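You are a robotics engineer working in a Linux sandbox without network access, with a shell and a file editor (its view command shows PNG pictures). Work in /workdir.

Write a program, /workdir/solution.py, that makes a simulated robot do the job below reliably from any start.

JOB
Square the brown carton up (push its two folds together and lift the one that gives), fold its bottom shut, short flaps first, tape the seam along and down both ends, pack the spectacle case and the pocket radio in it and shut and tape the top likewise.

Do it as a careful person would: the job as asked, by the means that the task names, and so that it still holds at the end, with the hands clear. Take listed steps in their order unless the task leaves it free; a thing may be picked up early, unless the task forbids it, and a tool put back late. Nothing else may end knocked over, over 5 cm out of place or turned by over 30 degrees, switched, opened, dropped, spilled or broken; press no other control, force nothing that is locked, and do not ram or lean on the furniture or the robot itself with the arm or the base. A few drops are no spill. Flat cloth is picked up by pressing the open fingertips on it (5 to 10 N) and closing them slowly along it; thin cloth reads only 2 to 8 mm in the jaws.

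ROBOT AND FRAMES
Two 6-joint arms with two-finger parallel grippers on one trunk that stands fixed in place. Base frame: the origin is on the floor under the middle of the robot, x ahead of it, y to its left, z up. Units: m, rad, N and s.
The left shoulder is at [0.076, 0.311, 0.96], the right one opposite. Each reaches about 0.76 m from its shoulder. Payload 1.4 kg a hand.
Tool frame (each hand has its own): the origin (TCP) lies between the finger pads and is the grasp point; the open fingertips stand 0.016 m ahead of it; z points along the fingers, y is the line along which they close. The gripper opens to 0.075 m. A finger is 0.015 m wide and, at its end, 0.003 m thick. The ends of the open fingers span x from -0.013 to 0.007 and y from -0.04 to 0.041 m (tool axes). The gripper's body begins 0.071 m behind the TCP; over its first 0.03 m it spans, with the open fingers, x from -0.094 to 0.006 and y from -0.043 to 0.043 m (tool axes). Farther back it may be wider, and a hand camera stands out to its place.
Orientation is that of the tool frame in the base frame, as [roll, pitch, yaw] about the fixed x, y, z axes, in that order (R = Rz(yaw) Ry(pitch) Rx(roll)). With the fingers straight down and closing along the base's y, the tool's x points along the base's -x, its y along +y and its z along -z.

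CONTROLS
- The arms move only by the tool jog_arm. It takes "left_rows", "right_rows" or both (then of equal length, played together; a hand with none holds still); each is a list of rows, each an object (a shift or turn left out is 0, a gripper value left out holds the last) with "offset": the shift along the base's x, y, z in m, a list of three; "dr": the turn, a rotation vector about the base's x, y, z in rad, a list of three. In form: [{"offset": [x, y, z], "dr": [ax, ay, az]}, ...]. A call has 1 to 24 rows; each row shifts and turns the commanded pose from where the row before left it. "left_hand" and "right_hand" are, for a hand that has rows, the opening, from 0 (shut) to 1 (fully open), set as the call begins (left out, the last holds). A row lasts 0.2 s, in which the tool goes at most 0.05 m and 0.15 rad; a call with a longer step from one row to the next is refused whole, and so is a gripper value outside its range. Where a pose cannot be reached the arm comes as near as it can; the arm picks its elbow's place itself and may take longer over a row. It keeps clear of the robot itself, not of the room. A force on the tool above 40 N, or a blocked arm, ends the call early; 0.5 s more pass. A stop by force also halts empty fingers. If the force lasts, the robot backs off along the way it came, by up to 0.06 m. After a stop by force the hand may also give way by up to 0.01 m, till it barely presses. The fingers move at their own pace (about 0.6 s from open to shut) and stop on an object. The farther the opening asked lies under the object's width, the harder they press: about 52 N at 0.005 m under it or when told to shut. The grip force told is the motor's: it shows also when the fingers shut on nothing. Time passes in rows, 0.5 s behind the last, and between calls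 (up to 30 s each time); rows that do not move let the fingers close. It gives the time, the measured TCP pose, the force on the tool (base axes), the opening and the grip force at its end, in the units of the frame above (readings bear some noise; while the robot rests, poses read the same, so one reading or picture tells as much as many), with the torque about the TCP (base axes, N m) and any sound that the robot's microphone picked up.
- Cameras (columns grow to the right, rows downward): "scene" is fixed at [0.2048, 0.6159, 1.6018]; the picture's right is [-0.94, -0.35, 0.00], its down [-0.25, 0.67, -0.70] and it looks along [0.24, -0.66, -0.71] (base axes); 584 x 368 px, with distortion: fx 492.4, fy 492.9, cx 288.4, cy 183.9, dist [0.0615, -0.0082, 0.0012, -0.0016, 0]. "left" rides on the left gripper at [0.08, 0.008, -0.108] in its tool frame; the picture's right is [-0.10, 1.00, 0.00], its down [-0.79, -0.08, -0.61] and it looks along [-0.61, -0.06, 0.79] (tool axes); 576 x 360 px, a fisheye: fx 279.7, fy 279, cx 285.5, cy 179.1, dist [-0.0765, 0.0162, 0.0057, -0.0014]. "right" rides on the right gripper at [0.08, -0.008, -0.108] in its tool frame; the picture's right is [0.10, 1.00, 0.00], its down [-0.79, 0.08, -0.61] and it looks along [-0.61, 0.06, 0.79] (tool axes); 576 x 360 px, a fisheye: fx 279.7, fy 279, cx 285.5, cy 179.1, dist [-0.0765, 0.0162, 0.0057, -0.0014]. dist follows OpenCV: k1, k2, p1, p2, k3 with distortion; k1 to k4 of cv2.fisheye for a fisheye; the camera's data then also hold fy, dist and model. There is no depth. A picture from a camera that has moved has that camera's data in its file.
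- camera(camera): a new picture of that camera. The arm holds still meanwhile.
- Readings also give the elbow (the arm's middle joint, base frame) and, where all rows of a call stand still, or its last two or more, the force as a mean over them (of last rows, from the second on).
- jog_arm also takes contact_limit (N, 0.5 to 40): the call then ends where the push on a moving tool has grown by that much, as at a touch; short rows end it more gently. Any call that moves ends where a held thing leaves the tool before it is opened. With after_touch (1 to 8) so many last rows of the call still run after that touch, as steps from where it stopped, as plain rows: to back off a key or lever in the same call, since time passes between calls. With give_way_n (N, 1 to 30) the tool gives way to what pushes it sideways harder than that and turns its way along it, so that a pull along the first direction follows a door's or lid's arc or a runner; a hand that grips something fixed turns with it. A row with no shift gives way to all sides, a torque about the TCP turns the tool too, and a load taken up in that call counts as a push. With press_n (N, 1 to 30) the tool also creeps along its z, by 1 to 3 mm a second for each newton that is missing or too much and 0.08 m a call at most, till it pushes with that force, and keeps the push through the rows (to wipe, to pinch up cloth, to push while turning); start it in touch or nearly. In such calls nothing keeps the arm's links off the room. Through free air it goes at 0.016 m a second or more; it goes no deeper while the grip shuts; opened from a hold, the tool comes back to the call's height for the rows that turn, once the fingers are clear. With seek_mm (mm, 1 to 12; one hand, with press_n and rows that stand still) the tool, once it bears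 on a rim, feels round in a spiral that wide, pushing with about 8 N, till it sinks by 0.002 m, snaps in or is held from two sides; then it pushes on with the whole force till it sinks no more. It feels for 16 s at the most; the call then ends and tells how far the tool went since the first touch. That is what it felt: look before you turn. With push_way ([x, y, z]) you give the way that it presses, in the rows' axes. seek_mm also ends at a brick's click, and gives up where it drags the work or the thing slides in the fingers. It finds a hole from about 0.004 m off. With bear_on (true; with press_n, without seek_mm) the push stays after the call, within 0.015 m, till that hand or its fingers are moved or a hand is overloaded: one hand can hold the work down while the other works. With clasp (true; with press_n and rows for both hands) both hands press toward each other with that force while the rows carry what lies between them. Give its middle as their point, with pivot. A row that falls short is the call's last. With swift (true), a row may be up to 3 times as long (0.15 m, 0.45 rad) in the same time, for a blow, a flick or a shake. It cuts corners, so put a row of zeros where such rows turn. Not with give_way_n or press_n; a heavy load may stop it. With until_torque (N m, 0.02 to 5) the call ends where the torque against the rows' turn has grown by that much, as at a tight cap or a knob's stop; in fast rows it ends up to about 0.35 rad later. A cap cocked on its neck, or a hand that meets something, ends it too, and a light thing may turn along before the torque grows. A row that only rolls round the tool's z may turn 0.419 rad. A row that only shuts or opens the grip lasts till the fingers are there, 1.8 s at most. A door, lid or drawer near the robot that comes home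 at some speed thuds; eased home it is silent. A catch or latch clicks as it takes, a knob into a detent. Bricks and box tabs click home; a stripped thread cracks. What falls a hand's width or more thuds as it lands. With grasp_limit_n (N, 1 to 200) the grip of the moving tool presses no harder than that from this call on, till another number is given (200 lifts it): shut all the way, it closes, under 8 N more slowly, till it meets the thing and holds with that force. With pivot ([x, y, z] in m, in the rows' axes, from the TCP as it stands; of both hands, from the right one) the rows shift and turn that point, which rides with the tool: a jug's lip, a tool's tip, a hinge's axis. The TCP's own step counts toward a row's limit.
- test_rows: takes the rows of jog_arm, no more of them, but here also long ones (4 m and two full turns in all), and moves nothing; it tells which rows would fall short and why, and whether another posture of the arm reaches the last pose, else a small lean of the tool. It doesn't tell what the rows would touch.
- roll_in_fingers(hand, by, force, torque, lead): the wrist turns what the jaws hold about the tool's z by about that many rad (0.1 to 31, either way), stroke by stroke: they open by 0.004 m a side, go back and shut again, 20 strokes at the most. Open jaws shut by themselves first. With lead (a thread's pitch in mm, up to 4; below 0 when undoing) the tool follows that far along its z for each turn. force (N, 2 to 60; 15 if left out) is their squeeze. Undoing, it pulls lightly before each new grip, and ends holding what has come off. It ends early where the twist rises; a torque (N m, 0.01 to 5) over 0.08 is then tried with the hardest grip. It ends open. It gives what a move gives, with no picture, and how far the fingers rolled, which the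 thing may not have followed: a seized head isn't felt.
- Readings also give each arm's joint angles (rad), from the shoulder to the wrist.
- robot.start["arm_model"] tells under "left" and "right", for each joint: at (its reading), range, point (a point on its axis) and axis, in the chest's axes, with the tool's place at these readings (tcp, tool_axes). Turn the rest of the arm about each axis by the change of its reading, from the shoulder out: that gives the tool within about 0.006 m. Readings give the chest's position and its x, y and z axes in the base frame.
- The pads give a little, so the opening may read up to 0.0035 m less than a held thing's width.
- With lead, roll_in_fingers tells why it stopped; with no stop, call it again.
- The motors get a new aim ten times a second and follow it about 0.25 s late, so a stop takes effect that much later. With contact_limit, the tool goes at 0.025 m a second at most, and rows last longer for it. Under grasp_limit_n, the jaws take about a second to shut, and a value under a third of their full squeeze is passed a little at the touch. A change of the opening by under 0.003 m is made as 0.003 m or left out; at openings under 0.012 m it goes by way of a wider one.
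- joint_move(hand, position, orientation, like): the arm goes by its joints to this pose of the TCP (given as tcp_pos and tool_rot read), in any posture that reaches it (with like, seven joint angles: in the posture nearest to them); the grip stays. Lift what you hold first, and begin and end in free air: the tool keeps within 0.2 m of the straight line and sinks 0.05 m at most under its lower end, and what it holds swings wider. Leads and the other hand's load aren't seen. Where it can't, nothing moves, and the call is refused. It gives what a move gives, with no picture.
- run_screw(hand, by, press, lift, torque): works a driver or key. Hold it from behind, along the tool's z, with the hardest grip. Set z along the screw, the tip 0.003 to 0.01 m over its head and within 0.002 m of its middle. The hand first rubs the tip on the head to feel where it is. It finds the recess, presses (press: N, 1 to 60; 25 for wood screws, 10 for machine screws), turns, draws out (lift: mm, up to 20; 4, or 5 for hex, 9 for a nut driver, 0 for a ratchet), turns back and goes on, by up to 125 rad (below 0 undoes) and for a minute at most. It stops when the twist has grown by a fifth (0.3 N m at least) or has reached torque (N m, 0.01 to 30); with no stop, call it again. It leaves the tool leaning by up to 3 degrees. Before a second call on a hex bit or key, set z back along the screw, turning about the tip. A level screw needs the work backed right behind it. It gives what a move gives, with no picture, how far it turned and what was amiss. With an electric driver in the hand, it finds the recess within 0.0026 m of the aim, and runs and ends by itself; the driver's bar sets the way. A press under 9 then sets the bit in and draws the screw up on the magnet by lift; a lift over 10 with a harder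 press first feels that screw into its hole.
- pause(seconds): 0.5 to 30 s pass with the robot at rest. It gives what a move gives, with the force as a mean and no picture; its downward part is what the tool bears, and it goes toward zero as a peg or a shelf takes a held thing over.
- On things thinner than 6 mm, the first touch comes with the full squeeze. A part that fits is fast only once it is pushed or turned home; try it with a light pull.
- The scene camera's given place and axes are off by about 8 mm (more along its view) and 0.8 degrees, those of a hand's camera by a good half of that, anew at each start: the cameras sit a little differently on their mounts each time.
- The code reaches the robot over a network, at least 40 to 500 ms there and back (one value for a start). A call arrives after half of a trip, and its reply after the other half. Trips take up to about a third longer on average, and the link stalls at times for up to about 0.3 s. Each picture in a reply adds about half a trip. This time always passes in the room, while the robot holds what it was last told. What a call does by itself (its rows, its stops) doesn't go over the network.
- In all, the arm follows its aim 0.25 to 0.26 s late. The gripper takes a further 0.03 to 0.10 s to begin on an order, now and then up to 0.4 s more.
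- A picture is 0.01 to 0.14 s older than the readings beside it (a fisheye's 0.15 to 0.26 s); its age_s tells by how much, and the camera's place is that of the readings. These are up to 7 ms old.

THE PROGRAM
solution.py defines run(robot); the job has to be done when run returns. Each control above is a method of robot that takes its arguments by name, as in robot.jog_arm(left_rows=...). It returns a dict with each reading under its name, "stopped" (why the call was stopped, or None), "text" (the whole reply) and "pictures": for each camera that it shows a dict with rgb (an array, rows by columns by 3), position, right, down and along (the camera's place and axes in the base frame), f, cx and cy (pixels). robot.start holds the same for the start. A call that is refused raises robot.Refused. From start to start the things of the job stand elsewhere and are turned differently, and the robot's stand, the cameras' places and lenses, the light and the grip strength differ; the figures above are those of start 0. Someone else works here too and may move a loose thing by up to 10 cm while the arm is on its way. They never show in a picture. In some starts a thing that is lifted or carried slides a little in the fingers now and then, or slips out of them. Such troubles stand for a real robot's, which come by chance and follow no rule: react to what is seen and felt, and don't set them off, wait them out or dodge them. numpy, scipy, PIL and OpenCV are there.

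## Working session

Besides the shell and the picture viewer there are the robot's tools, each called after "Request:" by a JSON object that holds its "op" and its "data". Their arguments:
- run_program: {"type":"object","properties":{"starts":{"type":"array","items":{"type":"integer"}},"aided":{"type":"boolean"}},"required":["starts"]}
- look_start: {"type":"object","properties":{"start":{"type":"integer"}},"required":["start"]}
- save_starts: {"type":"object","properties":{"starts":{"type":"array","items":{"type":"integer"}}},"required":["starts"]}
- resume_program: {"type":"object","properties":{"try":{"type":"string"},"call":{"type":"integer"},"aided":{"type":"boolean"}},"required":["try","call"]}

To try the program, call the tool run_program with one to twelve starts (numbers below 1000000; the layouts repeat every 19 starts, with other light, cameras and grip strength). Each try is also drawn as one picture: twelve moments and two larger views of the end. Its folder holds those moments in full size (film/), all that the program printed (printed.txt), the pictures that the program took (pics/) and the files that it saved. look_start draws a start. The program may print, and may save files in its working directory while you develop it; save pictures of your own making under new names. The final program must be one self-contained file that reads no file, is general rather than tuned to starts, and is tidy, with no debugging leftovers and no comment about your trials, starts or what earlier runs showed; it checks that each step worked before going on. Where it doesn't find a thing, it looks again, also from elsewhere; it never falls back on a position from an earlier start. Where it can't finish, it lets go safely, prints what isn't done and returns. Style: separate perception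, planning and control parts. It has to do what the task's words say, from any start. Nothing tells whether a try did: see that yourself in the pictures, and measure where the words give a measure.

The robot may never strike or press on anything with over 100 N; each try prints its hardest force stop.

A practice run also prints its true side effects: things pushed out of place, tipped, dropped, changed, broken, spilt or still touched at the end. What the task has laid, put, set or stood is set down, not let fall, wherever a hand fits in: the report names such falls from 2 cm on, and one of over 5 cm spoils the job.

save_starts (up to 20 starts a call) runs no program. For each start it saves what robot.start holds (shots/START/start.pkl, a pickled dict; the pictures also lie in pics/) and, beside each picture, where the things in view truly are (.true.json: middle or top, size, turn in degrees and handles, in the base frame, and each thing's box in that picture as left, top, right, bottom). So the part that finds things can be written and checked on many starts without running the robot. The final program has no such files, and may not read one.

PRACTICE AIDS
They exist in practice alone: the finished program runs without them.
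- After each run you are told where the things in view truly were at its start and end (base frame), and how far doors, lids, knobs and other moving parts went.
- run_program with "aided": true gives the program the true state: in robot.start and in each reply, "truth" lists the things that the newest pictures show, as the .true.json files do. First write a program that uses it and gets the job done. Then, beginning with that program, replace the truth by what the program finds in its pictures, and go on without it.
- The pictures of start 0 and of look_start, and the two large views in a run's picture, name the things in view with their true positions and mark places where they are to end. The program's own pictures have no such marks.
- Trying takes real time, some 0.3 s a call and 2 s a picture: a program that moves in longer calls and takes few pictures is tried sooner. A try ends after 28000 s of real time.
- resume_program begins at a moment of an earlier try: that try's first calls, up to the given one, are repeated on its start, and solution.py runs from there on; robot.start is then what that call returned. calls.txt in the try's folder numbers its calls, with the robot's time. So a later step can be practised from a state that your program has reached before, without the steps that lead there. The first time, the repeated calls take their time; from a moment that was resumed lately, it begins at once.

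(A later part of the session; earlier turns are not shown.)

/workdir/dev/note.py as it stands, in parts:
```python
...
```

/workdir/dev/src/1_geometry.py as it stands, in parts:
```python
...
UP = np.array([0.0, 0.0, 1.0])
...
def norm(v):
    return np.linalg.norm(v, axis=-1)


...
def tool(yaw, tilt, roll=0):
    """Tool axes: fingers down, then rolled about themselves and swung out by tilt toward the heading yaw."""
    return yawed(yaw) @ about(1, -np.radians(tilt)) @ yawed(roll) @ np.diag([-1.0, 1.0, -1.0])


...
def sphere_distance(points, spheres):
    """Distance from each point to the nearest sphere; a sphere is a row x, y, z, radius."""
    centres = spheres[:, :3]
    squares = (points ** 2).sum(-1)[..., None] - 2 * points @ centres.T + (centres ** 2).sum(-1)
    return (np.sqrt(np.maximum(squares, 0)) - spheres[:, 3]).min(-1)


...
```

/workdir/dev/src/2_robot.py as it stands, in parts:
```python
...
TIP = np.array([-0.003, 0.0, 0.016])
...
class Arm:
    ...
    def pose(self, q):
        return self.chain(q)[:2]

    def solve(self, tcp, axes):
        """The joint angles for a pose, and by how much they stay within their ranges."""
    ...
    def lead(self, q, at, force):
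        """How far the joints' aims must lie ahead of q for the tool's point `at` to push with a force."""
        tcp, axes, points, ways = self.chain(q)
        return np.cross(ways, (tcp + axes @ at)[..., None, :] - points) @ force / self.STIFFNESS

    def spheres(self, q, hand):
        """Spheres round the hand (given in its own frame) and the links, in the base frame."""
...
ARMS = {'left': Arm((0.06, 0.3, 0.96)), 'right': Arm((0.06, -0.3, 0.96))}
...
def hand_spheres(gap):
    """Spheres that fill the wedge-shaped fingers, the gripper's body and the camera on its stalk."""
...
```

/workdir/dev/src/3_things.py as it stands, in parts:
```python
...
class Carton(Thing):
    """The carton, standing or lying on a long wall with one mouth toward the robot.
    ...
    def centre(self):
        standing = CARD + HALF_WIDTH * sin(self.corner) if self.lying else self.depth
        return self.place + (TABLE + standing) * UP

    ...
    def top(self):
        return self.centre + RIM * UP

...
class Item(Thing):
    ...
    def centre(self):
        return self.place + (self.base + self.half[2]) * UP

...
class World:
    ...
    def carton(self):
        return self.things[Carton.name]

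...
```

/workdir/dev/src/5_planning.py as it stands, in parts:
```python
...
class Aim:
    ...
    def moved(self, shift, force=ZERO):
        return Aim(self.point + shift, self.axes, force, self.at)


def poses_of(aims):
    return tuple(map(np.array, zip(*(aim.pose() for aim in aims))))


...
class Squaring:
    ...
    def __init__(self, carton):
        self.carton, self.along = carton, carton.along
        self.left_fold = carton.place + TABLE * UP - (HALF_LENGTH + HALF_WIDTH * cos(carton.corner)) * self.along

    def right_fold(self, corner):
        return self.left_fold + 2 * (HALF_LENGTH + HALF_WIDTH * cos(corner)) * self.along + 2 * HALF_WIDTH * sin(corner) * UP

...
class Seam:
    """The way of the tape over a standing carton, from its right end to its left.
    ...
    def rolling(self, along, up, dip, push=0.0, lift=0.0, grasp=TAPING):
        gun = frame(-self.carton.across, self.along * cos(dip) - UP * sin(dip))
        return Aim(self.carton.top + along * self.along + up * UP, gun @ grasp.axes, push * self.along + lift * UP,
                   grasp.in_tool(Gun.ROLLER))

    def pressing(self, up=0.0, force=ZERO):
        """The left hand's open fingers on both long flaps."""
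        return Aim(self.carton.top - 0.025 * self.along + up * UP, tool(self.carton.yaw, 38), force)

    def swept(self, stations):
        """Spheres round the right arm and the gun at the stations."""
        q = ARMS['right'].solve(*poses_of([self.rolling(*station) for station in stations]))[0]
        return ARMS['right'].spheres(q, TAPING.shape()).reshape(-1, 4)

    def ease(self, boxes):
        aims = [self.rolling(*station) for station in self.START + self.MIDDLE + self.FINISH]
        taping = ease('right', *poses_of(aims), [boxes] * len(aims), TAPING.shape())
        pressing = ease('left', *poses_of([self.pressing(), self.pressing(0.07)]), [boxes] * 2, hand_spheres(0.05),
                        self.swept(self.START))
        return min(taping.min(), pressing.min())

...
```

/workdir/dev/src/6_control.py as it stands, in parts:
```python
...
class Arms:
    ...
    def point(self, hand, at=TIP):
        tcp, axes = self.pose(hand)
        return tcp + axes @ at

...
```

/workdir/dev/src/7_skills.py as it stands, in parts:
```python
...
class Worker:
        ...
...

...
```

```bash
            return {hand: Aim(spot(hand, carton.toward(target, share)) + up * UP, axes[hand](share), -force * UP)
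                    for hand in HANDS}

        axes = self.approach(Carton.name, plan, 0.0)
        carton = self.world.carton
        self.arms.reach(aims_at(0, 0.015, 0), within=0.005)
        self.arms.sweep(aims_at, [0, 0], 0.012)
        shares = [*np.linspace(0, 1, 2 + int(carton.apart(target) / 0.03)), 1]
        for first, last in zip(shares, shares[1:]):
            self.arms.track(aims_at, np.linspace(first, last, 4)[1:], feel=UP)
        self.arms.sweep(lambda up: aims_at(1, up, 0), [0, 0.05])
        self.world.put(carton.toward(target, 1))

    def prise(self, push):
        """Pushes the flat carton's folds together till the right one lifts, and lets it sink back as far as it will."""
        def plan(carton):
            squaring = Squaring(carton)
            return {'left': squaring.backing(0, 0.018, 0.04), 'right': squaring.prising(0, 0.018, 0.04)}, None

        def beside(off, force=0.0):
            return {'left': squaring.backing(0, off, 0, force * along - 3 * UP),
                    'right': squaring.prising(0, off, 0, -force * along - 3 * UP)}

        def pushing(corner):
            force = np.interp(corner, [12, 25, 45], [push, 11, 6])
            way = unit(squaring.left_fold + 0.08 * along - squaring.right_fold(corner))
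            return {'left': squaring.backing(corner, force=force * along - 3 * UP),
                    'right': squaring.prising(corner, force=force * way)}

        def easing(corner):
            return {'left': squaring.backing(30, force=2 * along - 3 * UP),
                    'right': squaring.prising(corner, 0.004 + 0.02 * (45 - corner) / 30)}

        self.approach(Carton.name, plan, 0.0)
        squaring, along = Squaring(self.world.carton), self.world.carton.along
        self.arms.reach({hand: aim.moved(0.012 * UP) for hand, aim in beside(0.018).items()})
        self.arms.sweep(beside, [0.018], 0.012)
        self.arms.sweep(lambda force: beside(0, force), [6], 0.008)
        self.arms.sweep(pushing, [2], 0.01)
        self.arms.sweep(pushing, np.linspace(2, 14, 8))
        self.arms.sweep(pushing, np.linspace(16, 45, 14))
        self.arms.sweep(easing, np.linspace(42, 14, 8))
        self.arms.send({'left': [squaring.backing(20, 0.012, 0.002), squaring.backing(20, 0.018, 0.04)],
                        'right': [squaring.prising(14, 0.035), squaring.prising(14, 0.035, 0.04)]})
        self.world.put(squaring.raised(11))

    def erect(self, seconds):
        """Raises the walls past square and holds them there, so that they spring back to square."""
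        def plan(carton):
            squaring = Squaring(carton)
            return {'left': squaring.backing(carton.corner, 0.018, 0.04),
                    'right': squaring.ramping(carton.corner, 0.03, 0.01)}, None

        def raising(corner, slid=0.0, up=0.0, more=0.0):
            there = squaring.shifted(slid)
            push = np.interp(corner, [12, 45, 90, 110, 125], [8, 4, 3, 1, 0])
            down = np.interp(corner, [12, 30, 70, 90, 125], [0, 1, 3, 4, 5])
            backing = (push + 1 + more) * along - 3 * (up == 0) * UP
            return {'left': there.backing(corner, np.interp(corner, [100, 135], [0, 0.085]), up, backing),
                    'right': there.ramping(corner, force=-push * along - down * UP)}

        self.approach(Carton.name, plan, 0.0)
        corner, along, squaring = self.world.carton.corner, self.world.carton.along, Squaring(self.world.carton)
        self.arms.reach({'left': squaring.backing(corner, 0.012, 0.012), 'right': squaring.ramping(corner, 0.02)})
        self.arms.send({'left': [squaring.backing(corner, 0.012, 0, -3 * UP)]}, 0.012)
        self.arms.sweep(raising, [corner], 0.01)
        self.arms.sweep(raising, np.arange(corner, 90, 4))
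        self.arms.sweep(lambda slid: raising(90, slid, 0.01, 2), np.linspace(0, Squaring.SLIDE, 13)[1:])
        squaring = squaring.shifted((self.arms.point('left') - squaring.backing(90, 0, 0.01).point) @ along)
        self.arms.sweep(lambda corner: raising(corner, 0, 0.01), np.linspace(92, 140, 16))
        self.arms.send({'left': [squaring.backing(90, 0.13, 0.16)]})
        self.arms.wait(seconds)
        self.arms.send({'right': [squaring.ramping(corner, force=-UP) for corner in np.linspace(135, 110, 6)]
                        + [squaring.ramping(110 - back, 0.0007 * back, 0.0007 * back) for back in range(4, 41, 5)]})
        self.world.put(squaring.raised(90))

    # ------------------------------------------------------------------------------ moving the carton between two tips
    def clasp(self, way, stops, force, lift):
        """Takes the carton between two fingertips on its end walls and moves them along a way.

        For a carton and a share of the move, `way` gives the point between the tips, their yaw and the carton's boxes.
        """
        def spot(hand, carton, share, half):
            middle, yaw, _ = way(carton, share)
            return middle + SIDES[hand] * half * heading(yaw)

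        def plan(carton):
            shares = np.linspace(0, 1, 5)
            scenes = [way(carton, share)[2] + self.world.surroundings() for share in shares]
            axes = {hand: attitude(hand, [spot(hand, carton, share, END + 0.005) for share in shares], scenes,
                                   steadiness=0.1) for hand in HANDS}
            return {hand: Aim(spot(hand, carton, 0, END + 0.035), axes[hand](0)) for hand in HANDS}, axes

        def aims_at(share, off=0.0):
            along, aims = heading(way(carton, share)[1]), {}
            for hand, side in SIDES.items():
                bearing_up = lift * (0 < share < 1) * UP
                aims[hand] = Aim(spot(hand, carton, share, half + off), axes[hand](share),
                                 (bearing_up - side * force * along) * (off == 0), tip_toward(axes[hand](share), -side * along))
            return aims

        axes = self.approach(Carton.name, plan, 0.0)
        carton, half, reached = self.world.carton, END, 0
        self.arms.reach(aims_at(0, 0.02), within=0.01)
        self.arms.reach(aims_at(0, 0.007), within=0.004)
        for share in [0, 0, *stops]:
            errors = self.arms.sweep(aims_at, np.linspace(reached, share, 4)[1:])
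            along, reached = heading(way(carton, share)[1]), share
            wider = (errors['right'] - errors['left']) @ along / 2
            half += wider
            note('clasp', share, half, errors['left'], errors['right'])
            if abs(half - END) > 0.012:
                raise Trouble('the carton is not between the fingertips')
            for hand, side in SIDES.items():
                self.arms.learn(hand, side * wider * along)
        self.arms.sweep(lambda off: aims_at(1, off), [1e-4, 0.015, 0.035])

    def shift(self, target, packed):
        """Moves the standing carton to another place: just off the table if it is empty, else sliding."""
        def way(carton, share):
            there = carton.toward(target, np.interp(share, [0.2, 0.8], [0, 1]))
            rise = 0 if packed else np.interp(share, [0, 0.2, 0.8, 1], [0.02, 0.03, 0.03, 0.019])
            return there.centre + rise * UP, there.yaw, there.hull()

        stops = np.linspace(0.2, 0.8, 2 + int(self.world.carton.apart(target) / 0.025))
        self.clasp(way, [*stops, 0.8, 1], 5.0 if packed else 3.0, 0.0 if packed else 0.35)
        self.world.put(self.world.carton.toward(target, 1))

    def tip_over(self, target, toward, up):
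        """Lifts the carton by a point off its middle, so that it swings a quarter turn away from the robot.

        The point lies `toward` the robot and `up` from the middle; `target` is the carton as it is to be then.
        """
        def way(carton, share):
            start = carton.centre - toward * carton.across + up * UP
            end = target.centre + up * target.across + (toward - 0.002) * UP
            reach = np.hypot(toward + (carton.depth if carton.lying else SIDE), start[2] - TABLE)
            moved = np.interp(share, [0.1, 0.8], [0, 1])
            middle, yaw = start + moved * (end - start), carton.toward(target, moved).yaw
            middle[2] = np.interp(share, [0, 0.6, 0.8, 1], [start[2], *[TABLE + reach + 0.014] * 2, end[2]])
            return middle, yaw, [Box(middle, yawed(yaw), np.array([END, 0.16, 0.16]))]

        self.clasp(way, np.linspace(0, 1, 11)[1:], 3.0, 0.35)
        self.world.put(target)

    # -------------------------------------------------------------------------------------------------------- folding
    def fold(self, strokes):
        """Each of these hands pushes a flap in with its fingertips and stays on it."""
        def touch(carton, stroke, share):
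            angle = np.interp(share, [0, 1], [carton.flaps[stroke.wall], stroke.angle])
            return angle, *carton.on_flap(stroke.wall, angle, np.interp(angle, [60, 135], [0.06, 0.052]), stroke.side)

        def plan(carton):
            shares, axes, aims = np.linspace(0, 1, 5), {}, {}
            stages = [carton.folded({s.wall: touch(carton, s, share)[0] for s in strokes.values()}) for share in shares]
            for hand, stroke in strokes.items():
                boxes, other = self.world.surroundings(), None
                if OTHER[hand] in self.holding:
                    other = self.arms.spheres(OTHER[hand])
                else:
                    boxes = boxes + [Box(carton.centre - SIDES[hand] * 0.492 * carton.along, carton.axes, np.full(3, 0.5))]
                touches = [touch(carton, stroke, share)[1:] for share in shares]
                axes[hand] = attitude(hand, [point + 0.004 * normal for point, normal in touches],
                                      [stage.parts() + boxes for stage in stages], other)
                aims[hand] = Aim(touches[0][0] + 0.03 * touches[0][1], axes[hand](0))
            return aims, axes

        def aim(hand, share, off=0.0):
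            angle, point, normal = touch(carton, strokes[hand], share)
            force = strokes[hand].force * np.interp(angle - carton.flaps[strokes[hand].wall], [0, 30], [0.3, 1])
            return Aim(point + off * normal, axes[hand](share), -force * (off == 0) * normal,
                       tip_toward(axes[hand](share), -normal))

        axes = self.approach(Carton.name, plan, 0.0)
        carton = self.world.carton
        self.arms.reach({hand: aim(hand, 0, 0.012) for hand in strokes}, within=0.004)
        shares = [0, *np.linspace(0, 1, 2 + int(max(s.angle - carton.flaps[s.wall] for s in strokes.values()) / 11)), 1]
        for first, last in zip(shares, shares[1:]):
            errors = self.arms.track(lambda share: {hand: aim(hand, share) for hand in strokes},
                                     np.linspace(first, last, 4)[1:])
            for hand in strokes:
                self.holding[hand] = [aim(hand, share, 0.001).moved(0.012 * UP) for share in np.linspace(last, last / 3, 10)]
            lag = max(errors[hand] @ touch(carton, stroke, last)[2] for hand, stroke in strokes.items())
            note('fold', last, *errors.values())
            if lag > (0.008 if first == 1 else 0.025):
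                raise Trouble('a flap does not fold')
        self.world.put(carton.folded({stroke.wall: stroke.angle for stroke in strokes.values()}))

    def let_go(self, *hands):
        """Takes the hands off what they hold, back the way they came."""
        self.arms.send({hand: self.holding.pop(hand) for hand in hands})

    # ------------------------------------------------------------------------------------------- taking and laying down
    def take(self, hand, grasp, squeeze):
        """Grips a thing and lifts it a little."""
        kind = grasp.kind
        self.approach(kind.name, lambda thing: ({hand: grasp.on(thing, 0.08)}, None), min(kind.width + 0.035, OPEN))
        thing = self.world.things[kind.name]
        self.arms.reach({hand: grasp.on(thing, 0.04)})
        self.arms.reach({hand: grasp.on(thing)}, 0.012, 0.004)
        self.arms.grip(hand, 0.0, 8, grasp_limit_n=squeeze)
        note('gap', self.arms.gap(hand))
        if abs(self.arms.gap(hand) - kind.width) > 0.006:
            raise Trouble(f'the {kind.name} is not in the fingers as it should be')
        self.arms.load[hand] = grasp
        del self.world.things[kind.name]
        self.arms.track(lambda up: {hand: grasp.on(thing, up)}, [0, 0.015, 0.03], 0.01)
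        return thing

    def lay(self, hand, thing):
        """Lowers the thing in the hand on to its place from a little above that, and opens the fingers."""
        grasp = self.arms.load[hand]
        self.arms.reach({hand: grasp.on(thing, 0.015)}, 0.012, 0.004)
        self.arms.send({hand: [grasp.on(thing), grasp.on(thing, 0, -thing.WEIGHT * UP)]}, 0.005)
        self.arms.load[hand] = None
        self.arms.send({hand: [grasp.on(thing, -0.002)]}, 0.005)
        self.arms.grip(hand, thing.width + (0.03 if isinstance(thing, Gun) else 0.012))
        self.world.put(thing)
        self.arms.send({hand: [grasp.on(thing, 0.01), grasp.on(thing, 0.08)]}, 0.015)

    def move_gun(self, target):
        """Carries the tape gun to another place, low over the table."""
        gun = self.take('right', CARRYING, 200)
        self.arms.track(lambda share: {'right': CARRYING.on(gun.toward(target, share), 0.03)}, np.linspace(0, 1, 9))
        self.lay('right', target)

    def pack(self, name):
        self.world.put(self.world.things[name])
        grasp, turn = packing_grasp(self.world.things[name], self.world.carton, self.world)
        item = self.take('left', grasp, 25)
        self.arms.send({'left': [grasp.on(item, 0.09)]})

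        def target(carton):
            there = packed(item, carton)
            return there.at(there.place, there.yaw + turn)

        self.approach(Carton.name, lambda carton: ({'left': grasp.on(target(carton), 0.19)}, None), None)
        there = target(self.world.carton)
        for up in (0.175, 0.11, 0.05):
            self.arms.reach({'left': grasp.on(there, up)}, within=0.005)
        self.lay('left', there)
        self.arms.send({'left': [grasp.on(there, 0.17)]})
        del self.world.things[name]

    # --------------------------------------------------------------------------------------------------------- taping
    def tape(self):
        """Draws tape from the gun in the right hand up the carton's right end, along its seam and down its left end."""
        def roll(*stations, feel=ZERO, step=0.01):
            """Rolls through the stations; along `feel` the following ones are moved to where the carton proves to be."""
            nonlocal felt
            error = arms.track(lambda station: {'right': seam.rolling(*station).moved(felt, seam.rolling(*station).force)},
                               stations * (2 if len(stations) == 1 else 1), step, feel)['right']
            felt = felt + feel * np.clip(error @ feel, -0.008, 0.008)
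            note('roll', stations[-1], error @ seam.carton.axes, felt @ seam.carton.axes, arms.sounds)

        arms, felt, wall, over, low = self.arms, ZERO, Seam.WALL, Seam.OVER, Seam.LOW
        self.go({'right': Seam(self.world.carton).rolling(0.19, 0.0, 80)})
        self.approach(Carton.name, lambda carton: ({'left': Seam(carton).pressing(0.075)}, None), 0.05)
        seam, along = Seam(self.world.carton), self.world.carton.along
        arms.reach({'left': seam.pressing(0.055)})
        for up, force in ((0.04, 1), (0.025, 5), (0.007, 8)):
            arms.send({'left': [seam.pressing(up, -force * UP)] * 2}, 0.01)
        error = arms.send({'left': [seam.pressing(0.003, 1.5 * along - 11 * UP)]})['left']
        self.holding['left'] = [seam.pressing(0, -4 * UP), seam.pressing(0.02), seam.pressing(0.03).moved(-0.04 * along)]
        self.world.put(seam.carton.folded(dict.fromkeys(range(4), 90)))
        note('pressing', error @ seam.carton.axes)

        arms.sounds = ''
        for station in ((0.17, -0.02, 80), (0.155, low, 80), (0.145, low, 80), (0.135, low, 80)):
            roll(station, step=0.02)
        for force in (2, 3.5, 4.5):
            roll((wall, low, 80, -force), feel=along, step=0.007)
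        for up in (-0.035, -0.022, -0.01):
            roll((wall, up, 80, -4.5, 1), feel=along)
        roll((wall, -0.005, 80, -2, 1), (wall, 0.004, 78, -1, 1), (0.119, over, 76, -1, 0), (0.105, over, 74, -1, -2),
             (0.1, over, 74, -1, -4), feel=UP)
        for place in (0.085, 0.07):
            roll((place, over, 72, -1, -6), feel=UP)

        steadying = Seam(self.world.carton).steadying(self.world.surroundings())
        self.let_go('left')
        self.go({'left': steadying.moved(0.06 * seam.carton.across + 0.02 * UP)}, 0.0)
        for place, dip in ((0.05, 62), (0.03, 52), (0.005, 45), (-0.02, 40), (-0.045, 37), (-0.07, 35)):
            roll((place, over, dip, -1, -7), feel=UP)
        arms.reach({'left': steadying.moved(0.02 * UP)}, within=0.01)
        arms.send({'left': [steadying.moved(ZERO, -force * UP) for force in (2, 10)]}, 0.01)
        self.holding['left'] = [steadying, steadying.moved(0.03 * UP)]
        for place, dip in ((-0.09, 33), (-0.105, 31)):
            roll((place, over, dip, -1, -5), feel=UP)
        roll((-0.11, over, 30, -1, -2), (-0.12, 0.011, 30, -1, -1), (-0.128, 0.002, 29, 0, -1), (-0.127, -0.008, 28, 1, -1))
        for up, force in ((-0.01, 3), (-0.02, 4.5), (-0.033, 4.5), (low, 4.5)):
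            roll((-wall, up, 28, force, -1), feel=along)
        for dip in (36, 44, 52, 56):
            roll((-wall, low, dip, 3.5, -1), feel=along)
        roll((-wall, low, 56), (-0.15, -0.04, 56), (-0.16, 0.0, 56), (-0.16, 0.05, 56))
        self.let_go('left')


EOF
cat > 8_job.py <<'EOF'
# ======================================================================================================================
# The job
# ======================================================================================================================
class Job(Worker):
    """The steps of the job, made of the skills."""

    def square_up(self):
        for _ in range(4):
            target = squaring_place(self.world)
            if target.apart(self.world.carton) < 0.01:
                break
            self.drag(target)
            self.check(Carton.name)
        self.prise(20)
        self.check(Carton.name)
        self.erect(4)
        self.check(Carton.name)

    def stand_up(self):
        standing = replace(self.world.carton, lying=False)
        self.work = taping_place(standing, self.world)
        self.tip_over(standing.at(self.work.place, FOLDING_YAW), 0.033, 0.0)
        self.check(Carton.name)

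    def fold_bottom(self):
        self.fold({'left': Stroke(LEFT, 0, 146, 3), 'right': Stroke(RIGHT, 0, 146, 3)})
        self.let_go(*HANDS)
        self.world.put(self.world.carton.folded({LEFT: 87, RIGHT: 87}))
        self.fold({'left': Stroke(FAR, -0.018, 90, 4.5), 'right': Stroke(NEAR, 0.018, 90, 4.5)})
        self.let_go(*HANDS)
        self.world.put(self.world.carton.folded({NEAR: 53, FAR: 53}))

    def fold_top(self):
        self.fold({'left': Stroke(LEFT, 0, 146, 3), 'right': Stroke(RIGHT, -0.033, 97, 3)})
        self.let_go('left')
        self.world.put(self.world.carton.folded({LEFT: 87}))
        self.fold({'left': Stroke(FAR, -0.04, 90, 4.5)})
        self.let_go('right')
        self.fold({'right': Stroke(NEAR, 0.04, 90, 4.5)})
        self.let_go(*HANDS)
        self.world.put(self.world.carton.folded({NEAR: 53, FAR: 53}))

    def park_gun(self):
        self.gun_home = self.check(Gun.name)
        self.move_gun(parking_place(self.gun_home, self.work, self.world))

    def seal(self):
        self.shift(self.work, self.world.carton.shut)
        gun = self.take('right', TAPING, 200)
        self.arms.send({'right': [TAPING.on(gun, 0.1)]})
        self.tape()
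        self.go({'right': TAPING.on(gun, 0.1)})
        self.lay('right', gun)
        self.check(Carton.name)

    def turn_over(self):
        carton = self.world.carton
        lying = Carton(carton.x, carton.y, FOLDING_YAW, shut=True)
        self.tip_over(lying.at(carton.place - 0.02 * lying.across, FOLDING_YAW), 0.04, -0.02)
        self.check(Carton.name)

    def steps(self):
        return [('finding the things', self.survey), ('squaring the carton up', self.square_up),
                ('standing it bottom up', self.stand_up), ('folding the bottom shut', self.fold_bottom),
                ('laying the tape gun ready', self.park_gun), ('taping the bottom', self.seal),
                ('turning the carton over', self.turn_over), ('standing it on its bottom', self.stand_up),
                ('packing the spectacle case', lambda: self.pack(Case.name)),
                ('packing the pocket radio', lambda: self.pack(Radio.name)), ('folding the top shut', self.fold_top),
                ('taping the top', self.seal), ('putting the tape gun back', lambda: self.move_gun(self.gun_home))]


def run(robot):
    job = Job(robot)
    for name, step in job.steps():
        note('STEP', name)
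        step()
EOF
python - <<'EOF'
s=open('5_planning.py').read()
s=s.replace("def attitude(hand, points, scenes, other=None, steadiness=0.15):","def attitude(hand, points, scenes, other=None, steadiness=0.15, tilt=90):")
s=s.replace("        return overall(ease(hand, points - axes @ TIP, axes, scenes, shape, other))\n","        eases = ease(hand, points - axes @ TIP, axes, scenes, shape, other)\n        return overall(eases - 3 * np.maximum(cos(tilt) + axes[..., 2, 2], 0))\n")
open('5_planning.py','w').write(s)
EOF
cd ..; cat > build.sh <<'EOF'
#!/bin/bash
# build.sh [hook files]: dev build with notes; build.sh final: strips them
cd /workdir/dev
if [ "$1" = final ]; then cat src/*.py | grep -v '^ *note(' > ../solution.py; else cat src/*.py note.py "$@" > ../solution.py; fi
EOF
chmod +x build.sh
cat > note.py <<'EOF'


QUIET = set()
def _fmt(v):
    if isinstance(v, Carton): return 'C(%.3f %.3f %.1f %s c%.1f %s)' % (v.x, v.y, v.yaw, 'ly' if v.lying else 'up', v.corner, np.round(v.flaps).astype(int).tolist())
    if isinstance(v, Thing): return '%s(%.3f %.3f %.1f)' % (v.name[:4], v.x, v.y, v.yaw)
    if isinstance(v, dict): return ' '.join(_fmt(x) for x in v.values())
    if isinstance(v, np.ndarray) and v.shape == (3,) and abs(v).max() < 0.12: return str(np.round(1000 * v).astype(int).tolist()).replace(', ', ' ')
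    if isinstance(v, (np.ndarray, list, tuple)): return '(' + ' '.join(_fmt(x) for x in v) + ')'
    if isinstance(v, (float, np.floating)): return '%.3g' % v
    return str(v)
def note(tag, *a):
    if tag not in QUIET: print(tag, *map(_fmt, a), flush=True)
EOF
cat > dry.py <<'EOF'
# dry run with stub eyes: python dry.py starts...
import sys,glob,json,pickle,time,traceback
for f in sorted(glob.glob('/workdir/dev/src/*.py'))+['/workdir/dev/note.py']: exec(compile(open(f).read(),f,'exec'))
_rj=read_joints; exec(open('/workdir/dev/tru.py').read()); read_joints=_rj
QUIET|={'clasp','fold','roll','gap','pressing'}
class Fake:
    Refused=Exception
    def __init__(s,n):
        s.start=pickle.load(open(f'/workdir/shots/{n}/start.pkl','rb')); s.now=dict(s.start); s.calls=0; s.rows=0; s.pics=0
    def jog_arm(s,**kw):
        s.now=dict(s.now); s.calls+=1
        for h in ('left','right'):
            p=np.array(s.now[h+'_tcp_pos']); R=Rotation.from_euler('xyz',s.now[h+'_tool_rot'])
            for r in kw.get(h+'_rows',[]):
                assert norm(np.array(r['offset']))<=0.05 and norm(np.array(r['dr']))<=0.15
                p=p+r['offset']; R=Rotation.from_rotvec(r['dr'])*R; s.rows+=1
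            s.now[h+'_tcp_pos']=p; s.now[h+'_tool_rot']=R.as_euler('xyz')
            if h+'_hand' in kw: s.now[h+'_finger_gap']=kw[h+'_hand']*0.075 if 'grasp_limit_n' not in kw else s.width
        return s.now
    def __getattr__(s,k): return lambda **kw: s.now
LAY=pickle.load(open('/workdir/dev/layouts.pkl','rb'))
def survey_(s,views):
    for k,v in LAY[N].items():
        if k=='front': s.world.front=v
        else: s.world.put({'carton':lambda *a:Carton(*a,corner=2.0),'tape gun':Gun,'spectacle case':Case,'pocket radio':Radio,'tray':Tray,'leaflet':Leaflet}[k](*v))
    return True
def shoot_(s,names=(1,2,3)): s.arms.robot.pics+=len(names); return []
Eyes.survey=survey_; Eyes.shoot=shoot_; Eyes.first_views=shoot_; Eyes.locate=lambda s,n,v: True
_send=Arms.send; _take=Worker.take
def send_(s,aims,step=0.02,**o):
    for h,P in aims.items():
        cmd=[s.lead(h,a) for a in P]; off=max(norm(c[0]-a.pose()[0]) for c,a in zip(cmd,P))
        m=ARMS[h].solve(*poses_of(P))[1].min(); mc=ARMS[h].solve(*map(np.array,zip(*cmd)))[1].min()
        if m<0.08 or mc<0.02 or off>0.075: print('   !!',h,'margin %.2f cmd %.2f offset %.3f'%(m,mc,off),sys._getframe(1).f_code.co_name,sys._getframe(2).f_code.co_name,sys._getframe(3).f_code.co_name)
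    _send(s,aims,step,**o); s.robot.now=s.reading=dict(s.reading); keep=s.robot.now
    for h,P in aims.items():
        p,R=P[-1].pose(); keep[h+'_tcp_pos']=p; keep[h+'_tool_rot']=Rotation.from_matrix(R).as_euler('xyz')
    a,b=(s.spheres(h) for h in HANDS); d=(sphere_distance(a[:,:3],b)-a[:,3]).min()
    if d<0.025: print('   !! hands %.3f'%d,sys._getframe(2).f_code.co_name,sys._getframe(3).f_code.co_name)
    return {h:ZERO for h in aims}
def jog_(s,**kw):
    s.calls+=1; s.now=dict(s.now)
    for h in HANDS:
        s.rows+=len(kw.get(h+'_rows',[]))
        if h+'_hand' in kw: s.now[h+'_finger_gap']=kw[h+'_hand']*0.075 if 'grasp_limit_n' not in kw else s.width
    return s.now
def take_(s,hand,grasp,*a): s.arms.robot.width=grasp.kind.width; return _take(s,hand,grasp,*a)
Arms.send=send_; Worker.take=take_; Fake.jog_arm=jog_
for N in map(int,sys.argv[1:]):
    print('=====',N); F=Fake(N); t=time.time()
    try: run(F)
    except Exception: print(traceback.format_exc()[-900:])
    print(F.calls,'calls',F.rows,'rows',F.pics,'pictures','%.0f s'%(time.time()-t))
EOF
cat > mklay.py <<'EOF'
import sys,pickle,glob
for f in ('src/1_geometry.py','src/2_robot.py','src/3_things.py','src/4_perception.py','tru.py'): exec(open(f).read())
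L={}
for s in range(19):
    if not glob.glob(f'/workdir/runs/05[01]_start{s}/views.pkl'): continue
    D,T=survey(s); W=true_things(T); L[s]={k:(t.x,t.y,t.yaw) for k,t in W.items()}
    V=[View(d['name'],d['picture'],read_joints(d['reading'],d['name']),robot_spheres(d['reading']),None) for d in D if d['name']=='scene']
    L[s]['front']=front_edge(V)
    if 'tray' not in W: L[s]['tray']=(*(W['spectacle case'].place+W['pocket radio'].place)[:2]/2,W['spectacle case'].yaw)
    if 'leaflet' not in W: t=search(V,Leaflet(0.7,-0.15,-90),(0.18,0.3,40))[0]; L[s]['leaflet']=(t.x,t.y,t.yaw)
    print(s,{k[:4]:np.round(v,2).tolist() for k,v in L[s].items()})
pickle.dump(L,open('layouts.pkl','wb'))
EOF
python mklay.py; python dry.py 0
```

```text
0 {'cart': [0.48, -0.16, -121.0], 'tape': [0.42, -0.61, -3.0], 'spec': [0.46, 0.22, 90.0], 'pock': [0.54, 0.22, 86.0], 'tray': [0.5, 0.22, 88.0], 'leaf': [0.73, -0.21, -90.0], 'fron': 0.3}
1 {'cart': [0.51, -0.26, -93.0], 'tape': [0.52, -0.68, 30.0], 'spec': [0.57, 0.1, 22.0], 'pock': [0.6, 0.03, 18.0], 'tray': [0.58, 0.06, 20.0], 'leaf': [0.75, -0.25, -88.0], 'fron': 0.36}
2 {'cart': [0.53, -0.24, -109.0], 'tape': [0.49, -0.6, 9.0], 'spec': [0.53, 0.09, 108.0], 'pock': [0.6, 0.11, 104.0], 'tray': [0.56, 0.1, 106.0], 'fron': 0.34, 'leaf': [0.84, -0.17, -69.84]}
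3 {'cart': [0.5, -0.34, -79.0], 'tape': [0.4, -0.68, -8.0], 'spec': [0.42, 0.02, -83.0], 'pock': [0.34, 0.01, -87.0], 'tray': [0.38, 0.01, -85.0], 'leaf': [0.62, -0.24, -84.0], 'fron': 0.24}
4 {'cart': [0.53, -0.25, -100.0], 'tape': [0.52, -0.61, 29.0], 'spec': [0.58, 0.07, 186.0], 'pock': [0.58, 0.15, -178.0], 'tray': [0.58, 0.11, 184.0], 'fron': 0.34, 'leaf': [0.83, -0.1, -106.61]}
5 {'cart': [0.52, -0.05, -77.0], 'tape': [0.47, -0.52, 0.0], 'spec': [0.55, 0.23, 170.0], 'pock': [0.57, 0.31, 166.0], 'tray': [0.56, 0.27, 168.0], 'fron': 0.35, 'leaf': [0.8, -0.27, -72.46]}
6 {'cart': [0.48, -0.28, -82.0], 'tape': [0.43, -0.67, 5.0], 'spec': [0.49, 0.11, 189.0], 'pock': [0.48, 0.19, -175.0], 'tray': [0.48, 0.15, 187.0], 'fron': 0.28, 'leaf': [0.8, -0.2, -105.88]}
7 {'cart': [0.47, -0.25, -89.0], 'tape': [0.45, -0.59, -6.0], 'spec': [0.58, 0.14, -51.0], 'pock': [0.52, 0.09, -55.0], 'tray': [0.55, 0.11, -53.0], 'fron': 0.3, 'leaf': [0.68, -0.27, -86.2]}
8 {'cart': [0.48, -0.06, -93.0], 'tape': [0.44, -0.49, -15.0], 'spec': [0.58, 0.3, -15.0], 'pock': [0.56, 0.22, -19.0], 'tray': [0.57, 0.26, -17.0], 'leaf': [0.73, -0.14, -90.0], 'fron': 0.28}
9 {'cart': [0.43, -0.18, -86.0], 'tape': [0.39, -0.52, -11.0], 'spec': [0.5, 0.22, 219.0], 'pock': [0.45, 0.28, -145.0], 'tray': [0.48, 0.25, 217.0], 'leaf': [0.63, -0.13, -104.0], 'fron': 0.25}
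===== 0
STEP finding the things
STEP squaring the carton up
squaring place 0.913 (0.433 -0.157 -101) -5.26
attitude left 1.32
attitude right 1.32
squaring place 0.999 (0.433 -0.157 -101) 1
   !! left margin 0.47 cmd 0.46 offset 0.092 sweep prise square_up
   !! right margin 0.84 cmd 0.65 offset 0.089 sweep prise square_up
   !! left margin 0.47 cmd 0.46 offset 0.092 sweep prise square_up
   !! right margin 0.84 cmd 0.65 offset 0.089 sweep prise square_up
   !! left margin 0.46 cmd 0.46 offset 0.079 sweep prise square_up
STEP standing it bottom up
taping place -0.265 (0.475 -0.115 -58)
attitude left 1.32
attitude right 1.32
STEP folding the bottom shut
attitude left 0.584
attitude right 0.607
attitude left 0.487
attitude right 1.28
, line 76, in run
    step()
    ~~~~^^
  File "/workdir/dev/src/8_job.py", line 29, in fold_bottom
    self.fold({'left': Stroke(FAR, -0.018, 90, 4.5), 'right': Stroke(NEAR, 0.018, 90, 4.5)})
    ~~~~~~~~~^^^^^^^^^^^^^^^^^^^^^^^^^^^^^^^^^^^^^^^^^^^^^^^^^^^^^^^^^^^^^^^^^^^^^^^^^^^^^^^
  File "/workdir/dev/src/7_skills.py", line 263, in fold
    axes = self.approach(Carton.name, plan, 0.0)
  File "/workdir/dev/src/7_skills.py", line 68, in approach
    self.go(aims, gap)
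    ~~~~~~~^^^^^^^^^^^
  File "/workdir/dev/src/7_skills.py", line 24, in go
    self.arms.travel(hand, aims[hand], boxes or self.world.obstacles(), gap)
    ~~~~~~~~~~~~~~~~^^^^^^^^^^^^^^^^^^^^^^^^^^^^^^^^^^^^^^^^^^^^^^^^^^^^^^^^
  File "/workdir/dev/src/6_control.py", line 115, in travel
    raise Trouble(f'the {hand} hand finds no way to {aim.point.round(2)}')
Trouble: the left hand finds no way to [ 0.58 -0.08  0.96]

69 calls 626 rows 30 pictures 7 s
```

```bash
cd /workdir/dev; cat > q1.py <<'EOF'
import sys,glob,pickle
for f in sorted(glob.glob('/workdir/dev/src/*.py'))+['/workdir/dev/note.py']: exec(compile(open(f).read(),f,'exec'))
np.set_printoptions(precision=2,suppress=True,linewidth=200)
for shut in (False,True):
  for x,y,yaw in ((.447,-.137,-48),(.41,-.137,-48),(.48,-.137,-48),(.447,-.2,-48),(.447,-.2,-56),(.447,-.08,-48),(.447,-.137,-40),(.447,-.137,-56)):
    S=Seam(Carton(x,y,yaw,lying=False,shut=shut,flaps=(90,)*4)); st=S.START+S.MIDDLE+S.FINISH
    q,m=ARMS['right'].solve(*poses_of([S.rolling(*s) for s in st]))
    ql,ml=ARMS['left'].solve(*poses_of([S.pressing(),S.pressing(.07)])); sp=ARMS['left'].spheres(ql,hand_spheres(.05))
    d=[(sphere_distance(sp[0,:,:3],S.swept([s]))-sp[0,:,3]).min() for s in S.START]
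    print(shut,x,y,yaw,m,ml,np.round(np.array(d)*1000), 'off %.3f'%norm(ARMS['left'].pose(ql[0]+ARMS['left'].lead(ql[0],TIP,-11*UP+1.5*S.along))[0]-ARMS['left'].pose(ql[0])[0]))
EOF
python q1.py
```

```text
False 0.447 -0.137 -48 [0.68 0.71 0.77 0.77 1.02 0.75 0.66 0.7  0.66 0.61 0.61 0.68] [0.68 0.37] [155. 120.  97. 107.  37.] off 0.075
False 0.41 -0.137 -48 [0.66 0.7  0.76 0.76 0.92 0.68 0.61 0.67 0.55 0.5  0.5  0.65] [0.9  0.57] [155. 120.  97. 107.  36.] off 0.072
False 0.48 -0.137 -48 [0.69 0.72 0.77 0.77 1.   0.83 0.71 0.73 0.76 0.71 0.61 0.73] [0.47 0.17] [155. 120.  97. 107.  38.] off 0.078
False 0.447 -0.2 -48 [0.53 0.55 0.6  0.6  0.81 0.67 0.51 0.51 0.54 0.51 0.45 0.52] [ 0.23 -0.08] [155. 120.  97. 107.  35.] off 0.081
False 0.447 -0.2 -56 [0.64 0.68 0.73 0.73 0.97 0.7  0.61 0.65 0.61 0.56 0.56 0.64] [ 0.23 -0.08] [155. 120.  97. 107.  39.] off 0.081
False 0.447 -0.08 -48 [0.82 0.86 0.93 0.93 1.07 0.86 0.83 0.77 0.64 0.6  0.6  0.88] [1.06 0.72] [155. 120.  97. 107.  39.] off 0.070
False 0.447 -0.137 -40 [0.56 0.58 0.62 0.62 0.83 0.72 0.56 0.55 0.58 0.55 0.48 0.56] [0.66 0.35] [154. 120.  97. 107.  34.] off 0.074
False 0.447 -0.137 -56 [0.81 0.85 0.92 0.92 0.99 0.8  0.78 0.7  0.57 0.53 0.53 0.82] [0.67 0.35] [155. 120.  97. 107.  42.] off 0.074
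True 0.447 -0.137 -48 [0.68 0.71 0.77 0.77 0.77 0.51 0.46 0.53 0.57 0.46 0.31 0.5 ] [0.91 0.69] [155. 120.  97. 107.  37.] off 0.077
True 0.41 -0.137 -48 [0.66 0.7  0.72 0.76 0.65 0.43 0.4  0.5  0.55 0.48 0.33 0.46] [1.14 0.91] [155. 120.  97. 107.  36.] off 0.073
True 0.48 -0.137 -48 [0.69 0.72 0.77 0.77 0.88 0.6  0.52 0.57 0.56 0.45 0.3  0.55] [0.69 0.49] [155. 120.  97. 107.  38.] off 0.080
True 0.447 -0.2 -48 [0.53 0.55 0.6  0.6  0.76 0.41 0.28 0.31 0.38 0.35 0.15 0.3 ] [0.43 0.24] [155. 120.  97. 107.  35.] off 0.083
True 0.447 -0.2 -56 [0.64 0.68 0.73 0.73 0.7  0.45 0.4  0.47 0.57 0.45 0.29 0.44] [0.43 0.24] [155. 120.  97. 107.  39.] off 0.083
True 0.447 -0.08 -48 [0.82 0.86 0.87 0.93 0.82 0.64 0.65 0.69 0.64 0.57 0.45 0.71] [1.31 1.07] [155. 120.  97. 107.  39.] off 0.071
True 0.447 -0.137 -40 [0.56 0.58 0.62 0.62 0.82 0.47 0.34 0.36 0.42 0.35 0.16 0.35] [0.89 0.68] [154. 120.  97. 107.  34.] off 0.076
True 0.447 -0.137 -56 [0.81 0.83 0.76 0.87 0.73 0.57 0.59 0.69 0.57 0.53 0.45 0.67] [0.9  0.68] [155. 120.  97. 107.  42.] off 0.076
```

```bash
cd /workdir/dev/src; python - <<'EOF'
s=open('5_planning.py').read()
s=s.replace('''        self.carton, self.along = carton, carton.along

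    def rolling''','''        self.carton, self.along = carton, carton.along
        self.tilt = np.interp(norm((carton.top - ARMS['left'].base) * [1, 1, 0]) + 0.3 * (carton.top[2] - 0.905),
                              [0.58, 0.7], [38, 60])

    def rolling''')
s=s.replace("tool(self.carton.yaw, 38), force)","tool(self.carton.yaw, self.tilt), force)")
s=s.replace("                        self.swept(self.START))","                        self.swept(self.START[:-1]))")
open('5_planning.py','w').write(s)
s=open('7_skills.py').read()
s=s.replace('''                self.holding[hand] = [aim(hand, share, 0.001).moved(0.012 * UP) for share in np.linspace(last, last / 3, 10)]
''','''                back = [aim(hand, share, 0.001).moved(0.012 * UP) for share in np.linspace(last, last / 3, 10)]
                self.holding[hand] = back + [back[-1].moved((carton.centre[2] + 0.142 - back[-1].point[2]) * UP)]
''')
open('7_skills.py','w').write(s)
EOF
cd ..; python dry.py 0 3
```

```text
===== 0
STEP finding the things
STEP squaring the carton up
squaring place 0.913 (0.433 -0.157 -101) -5.26
attitude left 1.32
attitude right 1.32
squaring place 0.999 (0.433 -0.157 -101) 1
   !! left margin 0.47 cmd 0.46 offset 0.092 sweep prise square_up
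   !! right margin 0.84 cmd 0.65 offset 0.089 sweep prise square_up
   !! left margin 0.47 cmd 0.46 offset 0.092 sweep prise square_up
   !! right margin 0.84 cmd 0.65 offset 0.089 sweep prise square_up
   !! left margin 0.46 cmd 0.46 offset 0.079 sweep prise square_up
STEP standing it bottom up
taping place 0.979 (0.454 -0.143 -46.9)
attitude left 1.32
attitude right 1.32
STEP folding the bottom shut
attitude left 0.573
attitude right 0.607
attitude left 0.523
attitude right 1.09
   !! left margin 0.01 cmd 0.01 offset 0.000 travel go approach
STEP laying the tape gun ready
parking place 0.927 (0.421 -0.607 33.2)
STEP taping the bottom
attitude left 1.32
attitude right 1.32
   !! left margin 0.69 cmd 0.76 offset 0.079 tape seal run
steadying 0.856 (-0.0644 0.104 -44.3 50.1 56.6)
STEP turning the carton over
attitude left 1.32
attitude right 1.2
STEP standing it on its bottom
taping place 0.949 (0.461 -0.137 -50.8)
attitude left 1.32
attitude right 1.32
STEP packing the spectacle case
packing grasp -0.854 (0.03 -41.7) 180 180

    ('packing the spectacle case', lambda: self.pack(Case.name)),
                                           ~~~~~~~~~^^^^^^^^^^^
  File "/workdir/dev/src/7_skills.py", line 327, in pack
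    self.approach(Carton.name, lambda carton: ({'left': grasp.on(target(carton), 0.19)}, None), None)
    ~~~~~~~~~~~~~^^^^^^^^^^^^^^^^^^^^^^^^^^^^^^^^^^^^^^^^^^^^^^^^^^^^^^^^^^^^^^^^^^^^^^^^^^^^^^^^^^^^
  File "/workdir/dev/src/7_skills.py", line 68, in approach
    self.go(aims, gap)
    ~~~~~~~^^^^^^^^^^^
  File "/workdir/dev/src/7_skills.py", line 24, in go
    self.arms.travel(hand, aims[hand], boxes or self.world.obstacles(), gap)
    ~~~~~~~~~~~~~~~~^^^^^^^^^^^^^^^^^^^^^^^^^^^^^^^^^^^^^^^^^^^^^^^^^^^^^^^^
  File "/workdir/dev/src/6_control.py", line 115, in travel
    raise Trouble(f'the {hand} hand finds no way to {aim.point.round(2)}')
Trouble: the left hand finds no way to [ 0.49 -0.16  0.95]

205 calls 1575 rows 66 pictures 13 s
===== 3
STEP finding the things
STEP squaring the carton up
squaring place -0.585 (0.456 -0.253 -93) -2.08
attitude left 0.939
attitude right 1.32
squaring place -0.404 (0.46 -0.239 -93.2) -0.474
attitude left 1.32
attitude right 1.32
squaring place -0.166 (0.488 -0.178 -92.7) -0.392
attitude left 1.32
attitude right 1.32
squaring place -0.118 (0.485 -0.169 -93.4) -0.112
   !! left margin 0.35 cmd 0.33 offset 0.096 sweep prise square_up
   !! right margin 0.97 cmd 0.63 offset 0.108 sweep prise square_up
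   !! left margin 0.35 cmd 0.33 offset 0.096 sweep prise square_up
   !! right margin 0.95 cmd 0.63 offset 0.108 sweep prise square_up
   !! left margin 0.35 cmd 0.34 offset 0.082 sweep prise square_up
   !! right margin 0.64 cmd 0.59 offset 0.091 sweep prise square_up
   !! left margin 0.01 cmd 0.01 offset 0.032 sweep erect square_up
   !! left margin 0.01 cmd 0.01 offset 0.020 sweep erect square_up
STEP standing it bottom up
taping place -0.0346 (0.419 -0.146 -46.6)
attitude left 1.32
attitude right 1.32
STEP folding the bottom shut
attitude left 0.545
attitude right 0.607
attitude left 0.656
attitude right 0.986
   !! left margin 0.02 cmd 0.02 offset 0.000 travel go approach
STEP laying the tape gun ready
parking place 0.909 (0.389 -0.663 27.6)
STEP taping the bottom
attitude left 1.32
attitude right 1.32
steadying 0.93 (-0.0547 0.0396 -56.9 55.5 72.4)
   !! hands 0.017 track reach
   !! hands 0.014 seal run
   !! hands 0.022 track roll
STEP turning the carton over
attitude left 1.32
attitude right 1.31
STEP standing it on its bottom
taping place -0.0458 (0.468 -0.131 -47.4)
attitude left 1.32
attitude right 1.32
STEP packing the spectacle case
packing grasp -0.894 (-0.03 39.2) 0 0

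    ('packing the spectacle case', lambda: self.pack(Case.name)),
                                           ~~~~~~~~~^^^^^^^^^^^
  File "/workdir/dev/src/7_skills.py", line 327, in pack
    self.approach(Carton.name, lambda carton: ({'left': grasp.on(target(carton), 0.19)}, None), None)
    ~~~~~~~~~~~~~^^^^^^^^^^^^^^^^^^^^^^^^^^^^^^^^^^^^^^^^^^^^^^^^^^^^^^^^^^^^^^^^^^^^^^^^^^^^^^^^^^^^
  File "/workdir/dev/src/7_skills.py", line 68, in approach
    self.go(aims, gap)
    ~~~~~~~^^^^^^^^^^^
  File "/workdir/dev/src/7_skills.py", line 24, in go
    self.arms.travel(hand, aims[hand], boxes or self.world.obstacles(), gap)
    ~~~~~~~~~~~~~~~~^^^^^^^^^^^^^^^^^^^^^^^^^^^^^^^^^^^^^^^^^^^^^^^^^^^^^^^^
  File "/workdir/dev/src/6_control.py", line 115, in travel
    raise Trouble(f'the {hand} hand finds no way to {aim.point.round(2)}')
Trouble: the left hand finds no way to [ 0.5  -0.16  0.95]

222 calls 1748 rows 78 pictures 15 s
```

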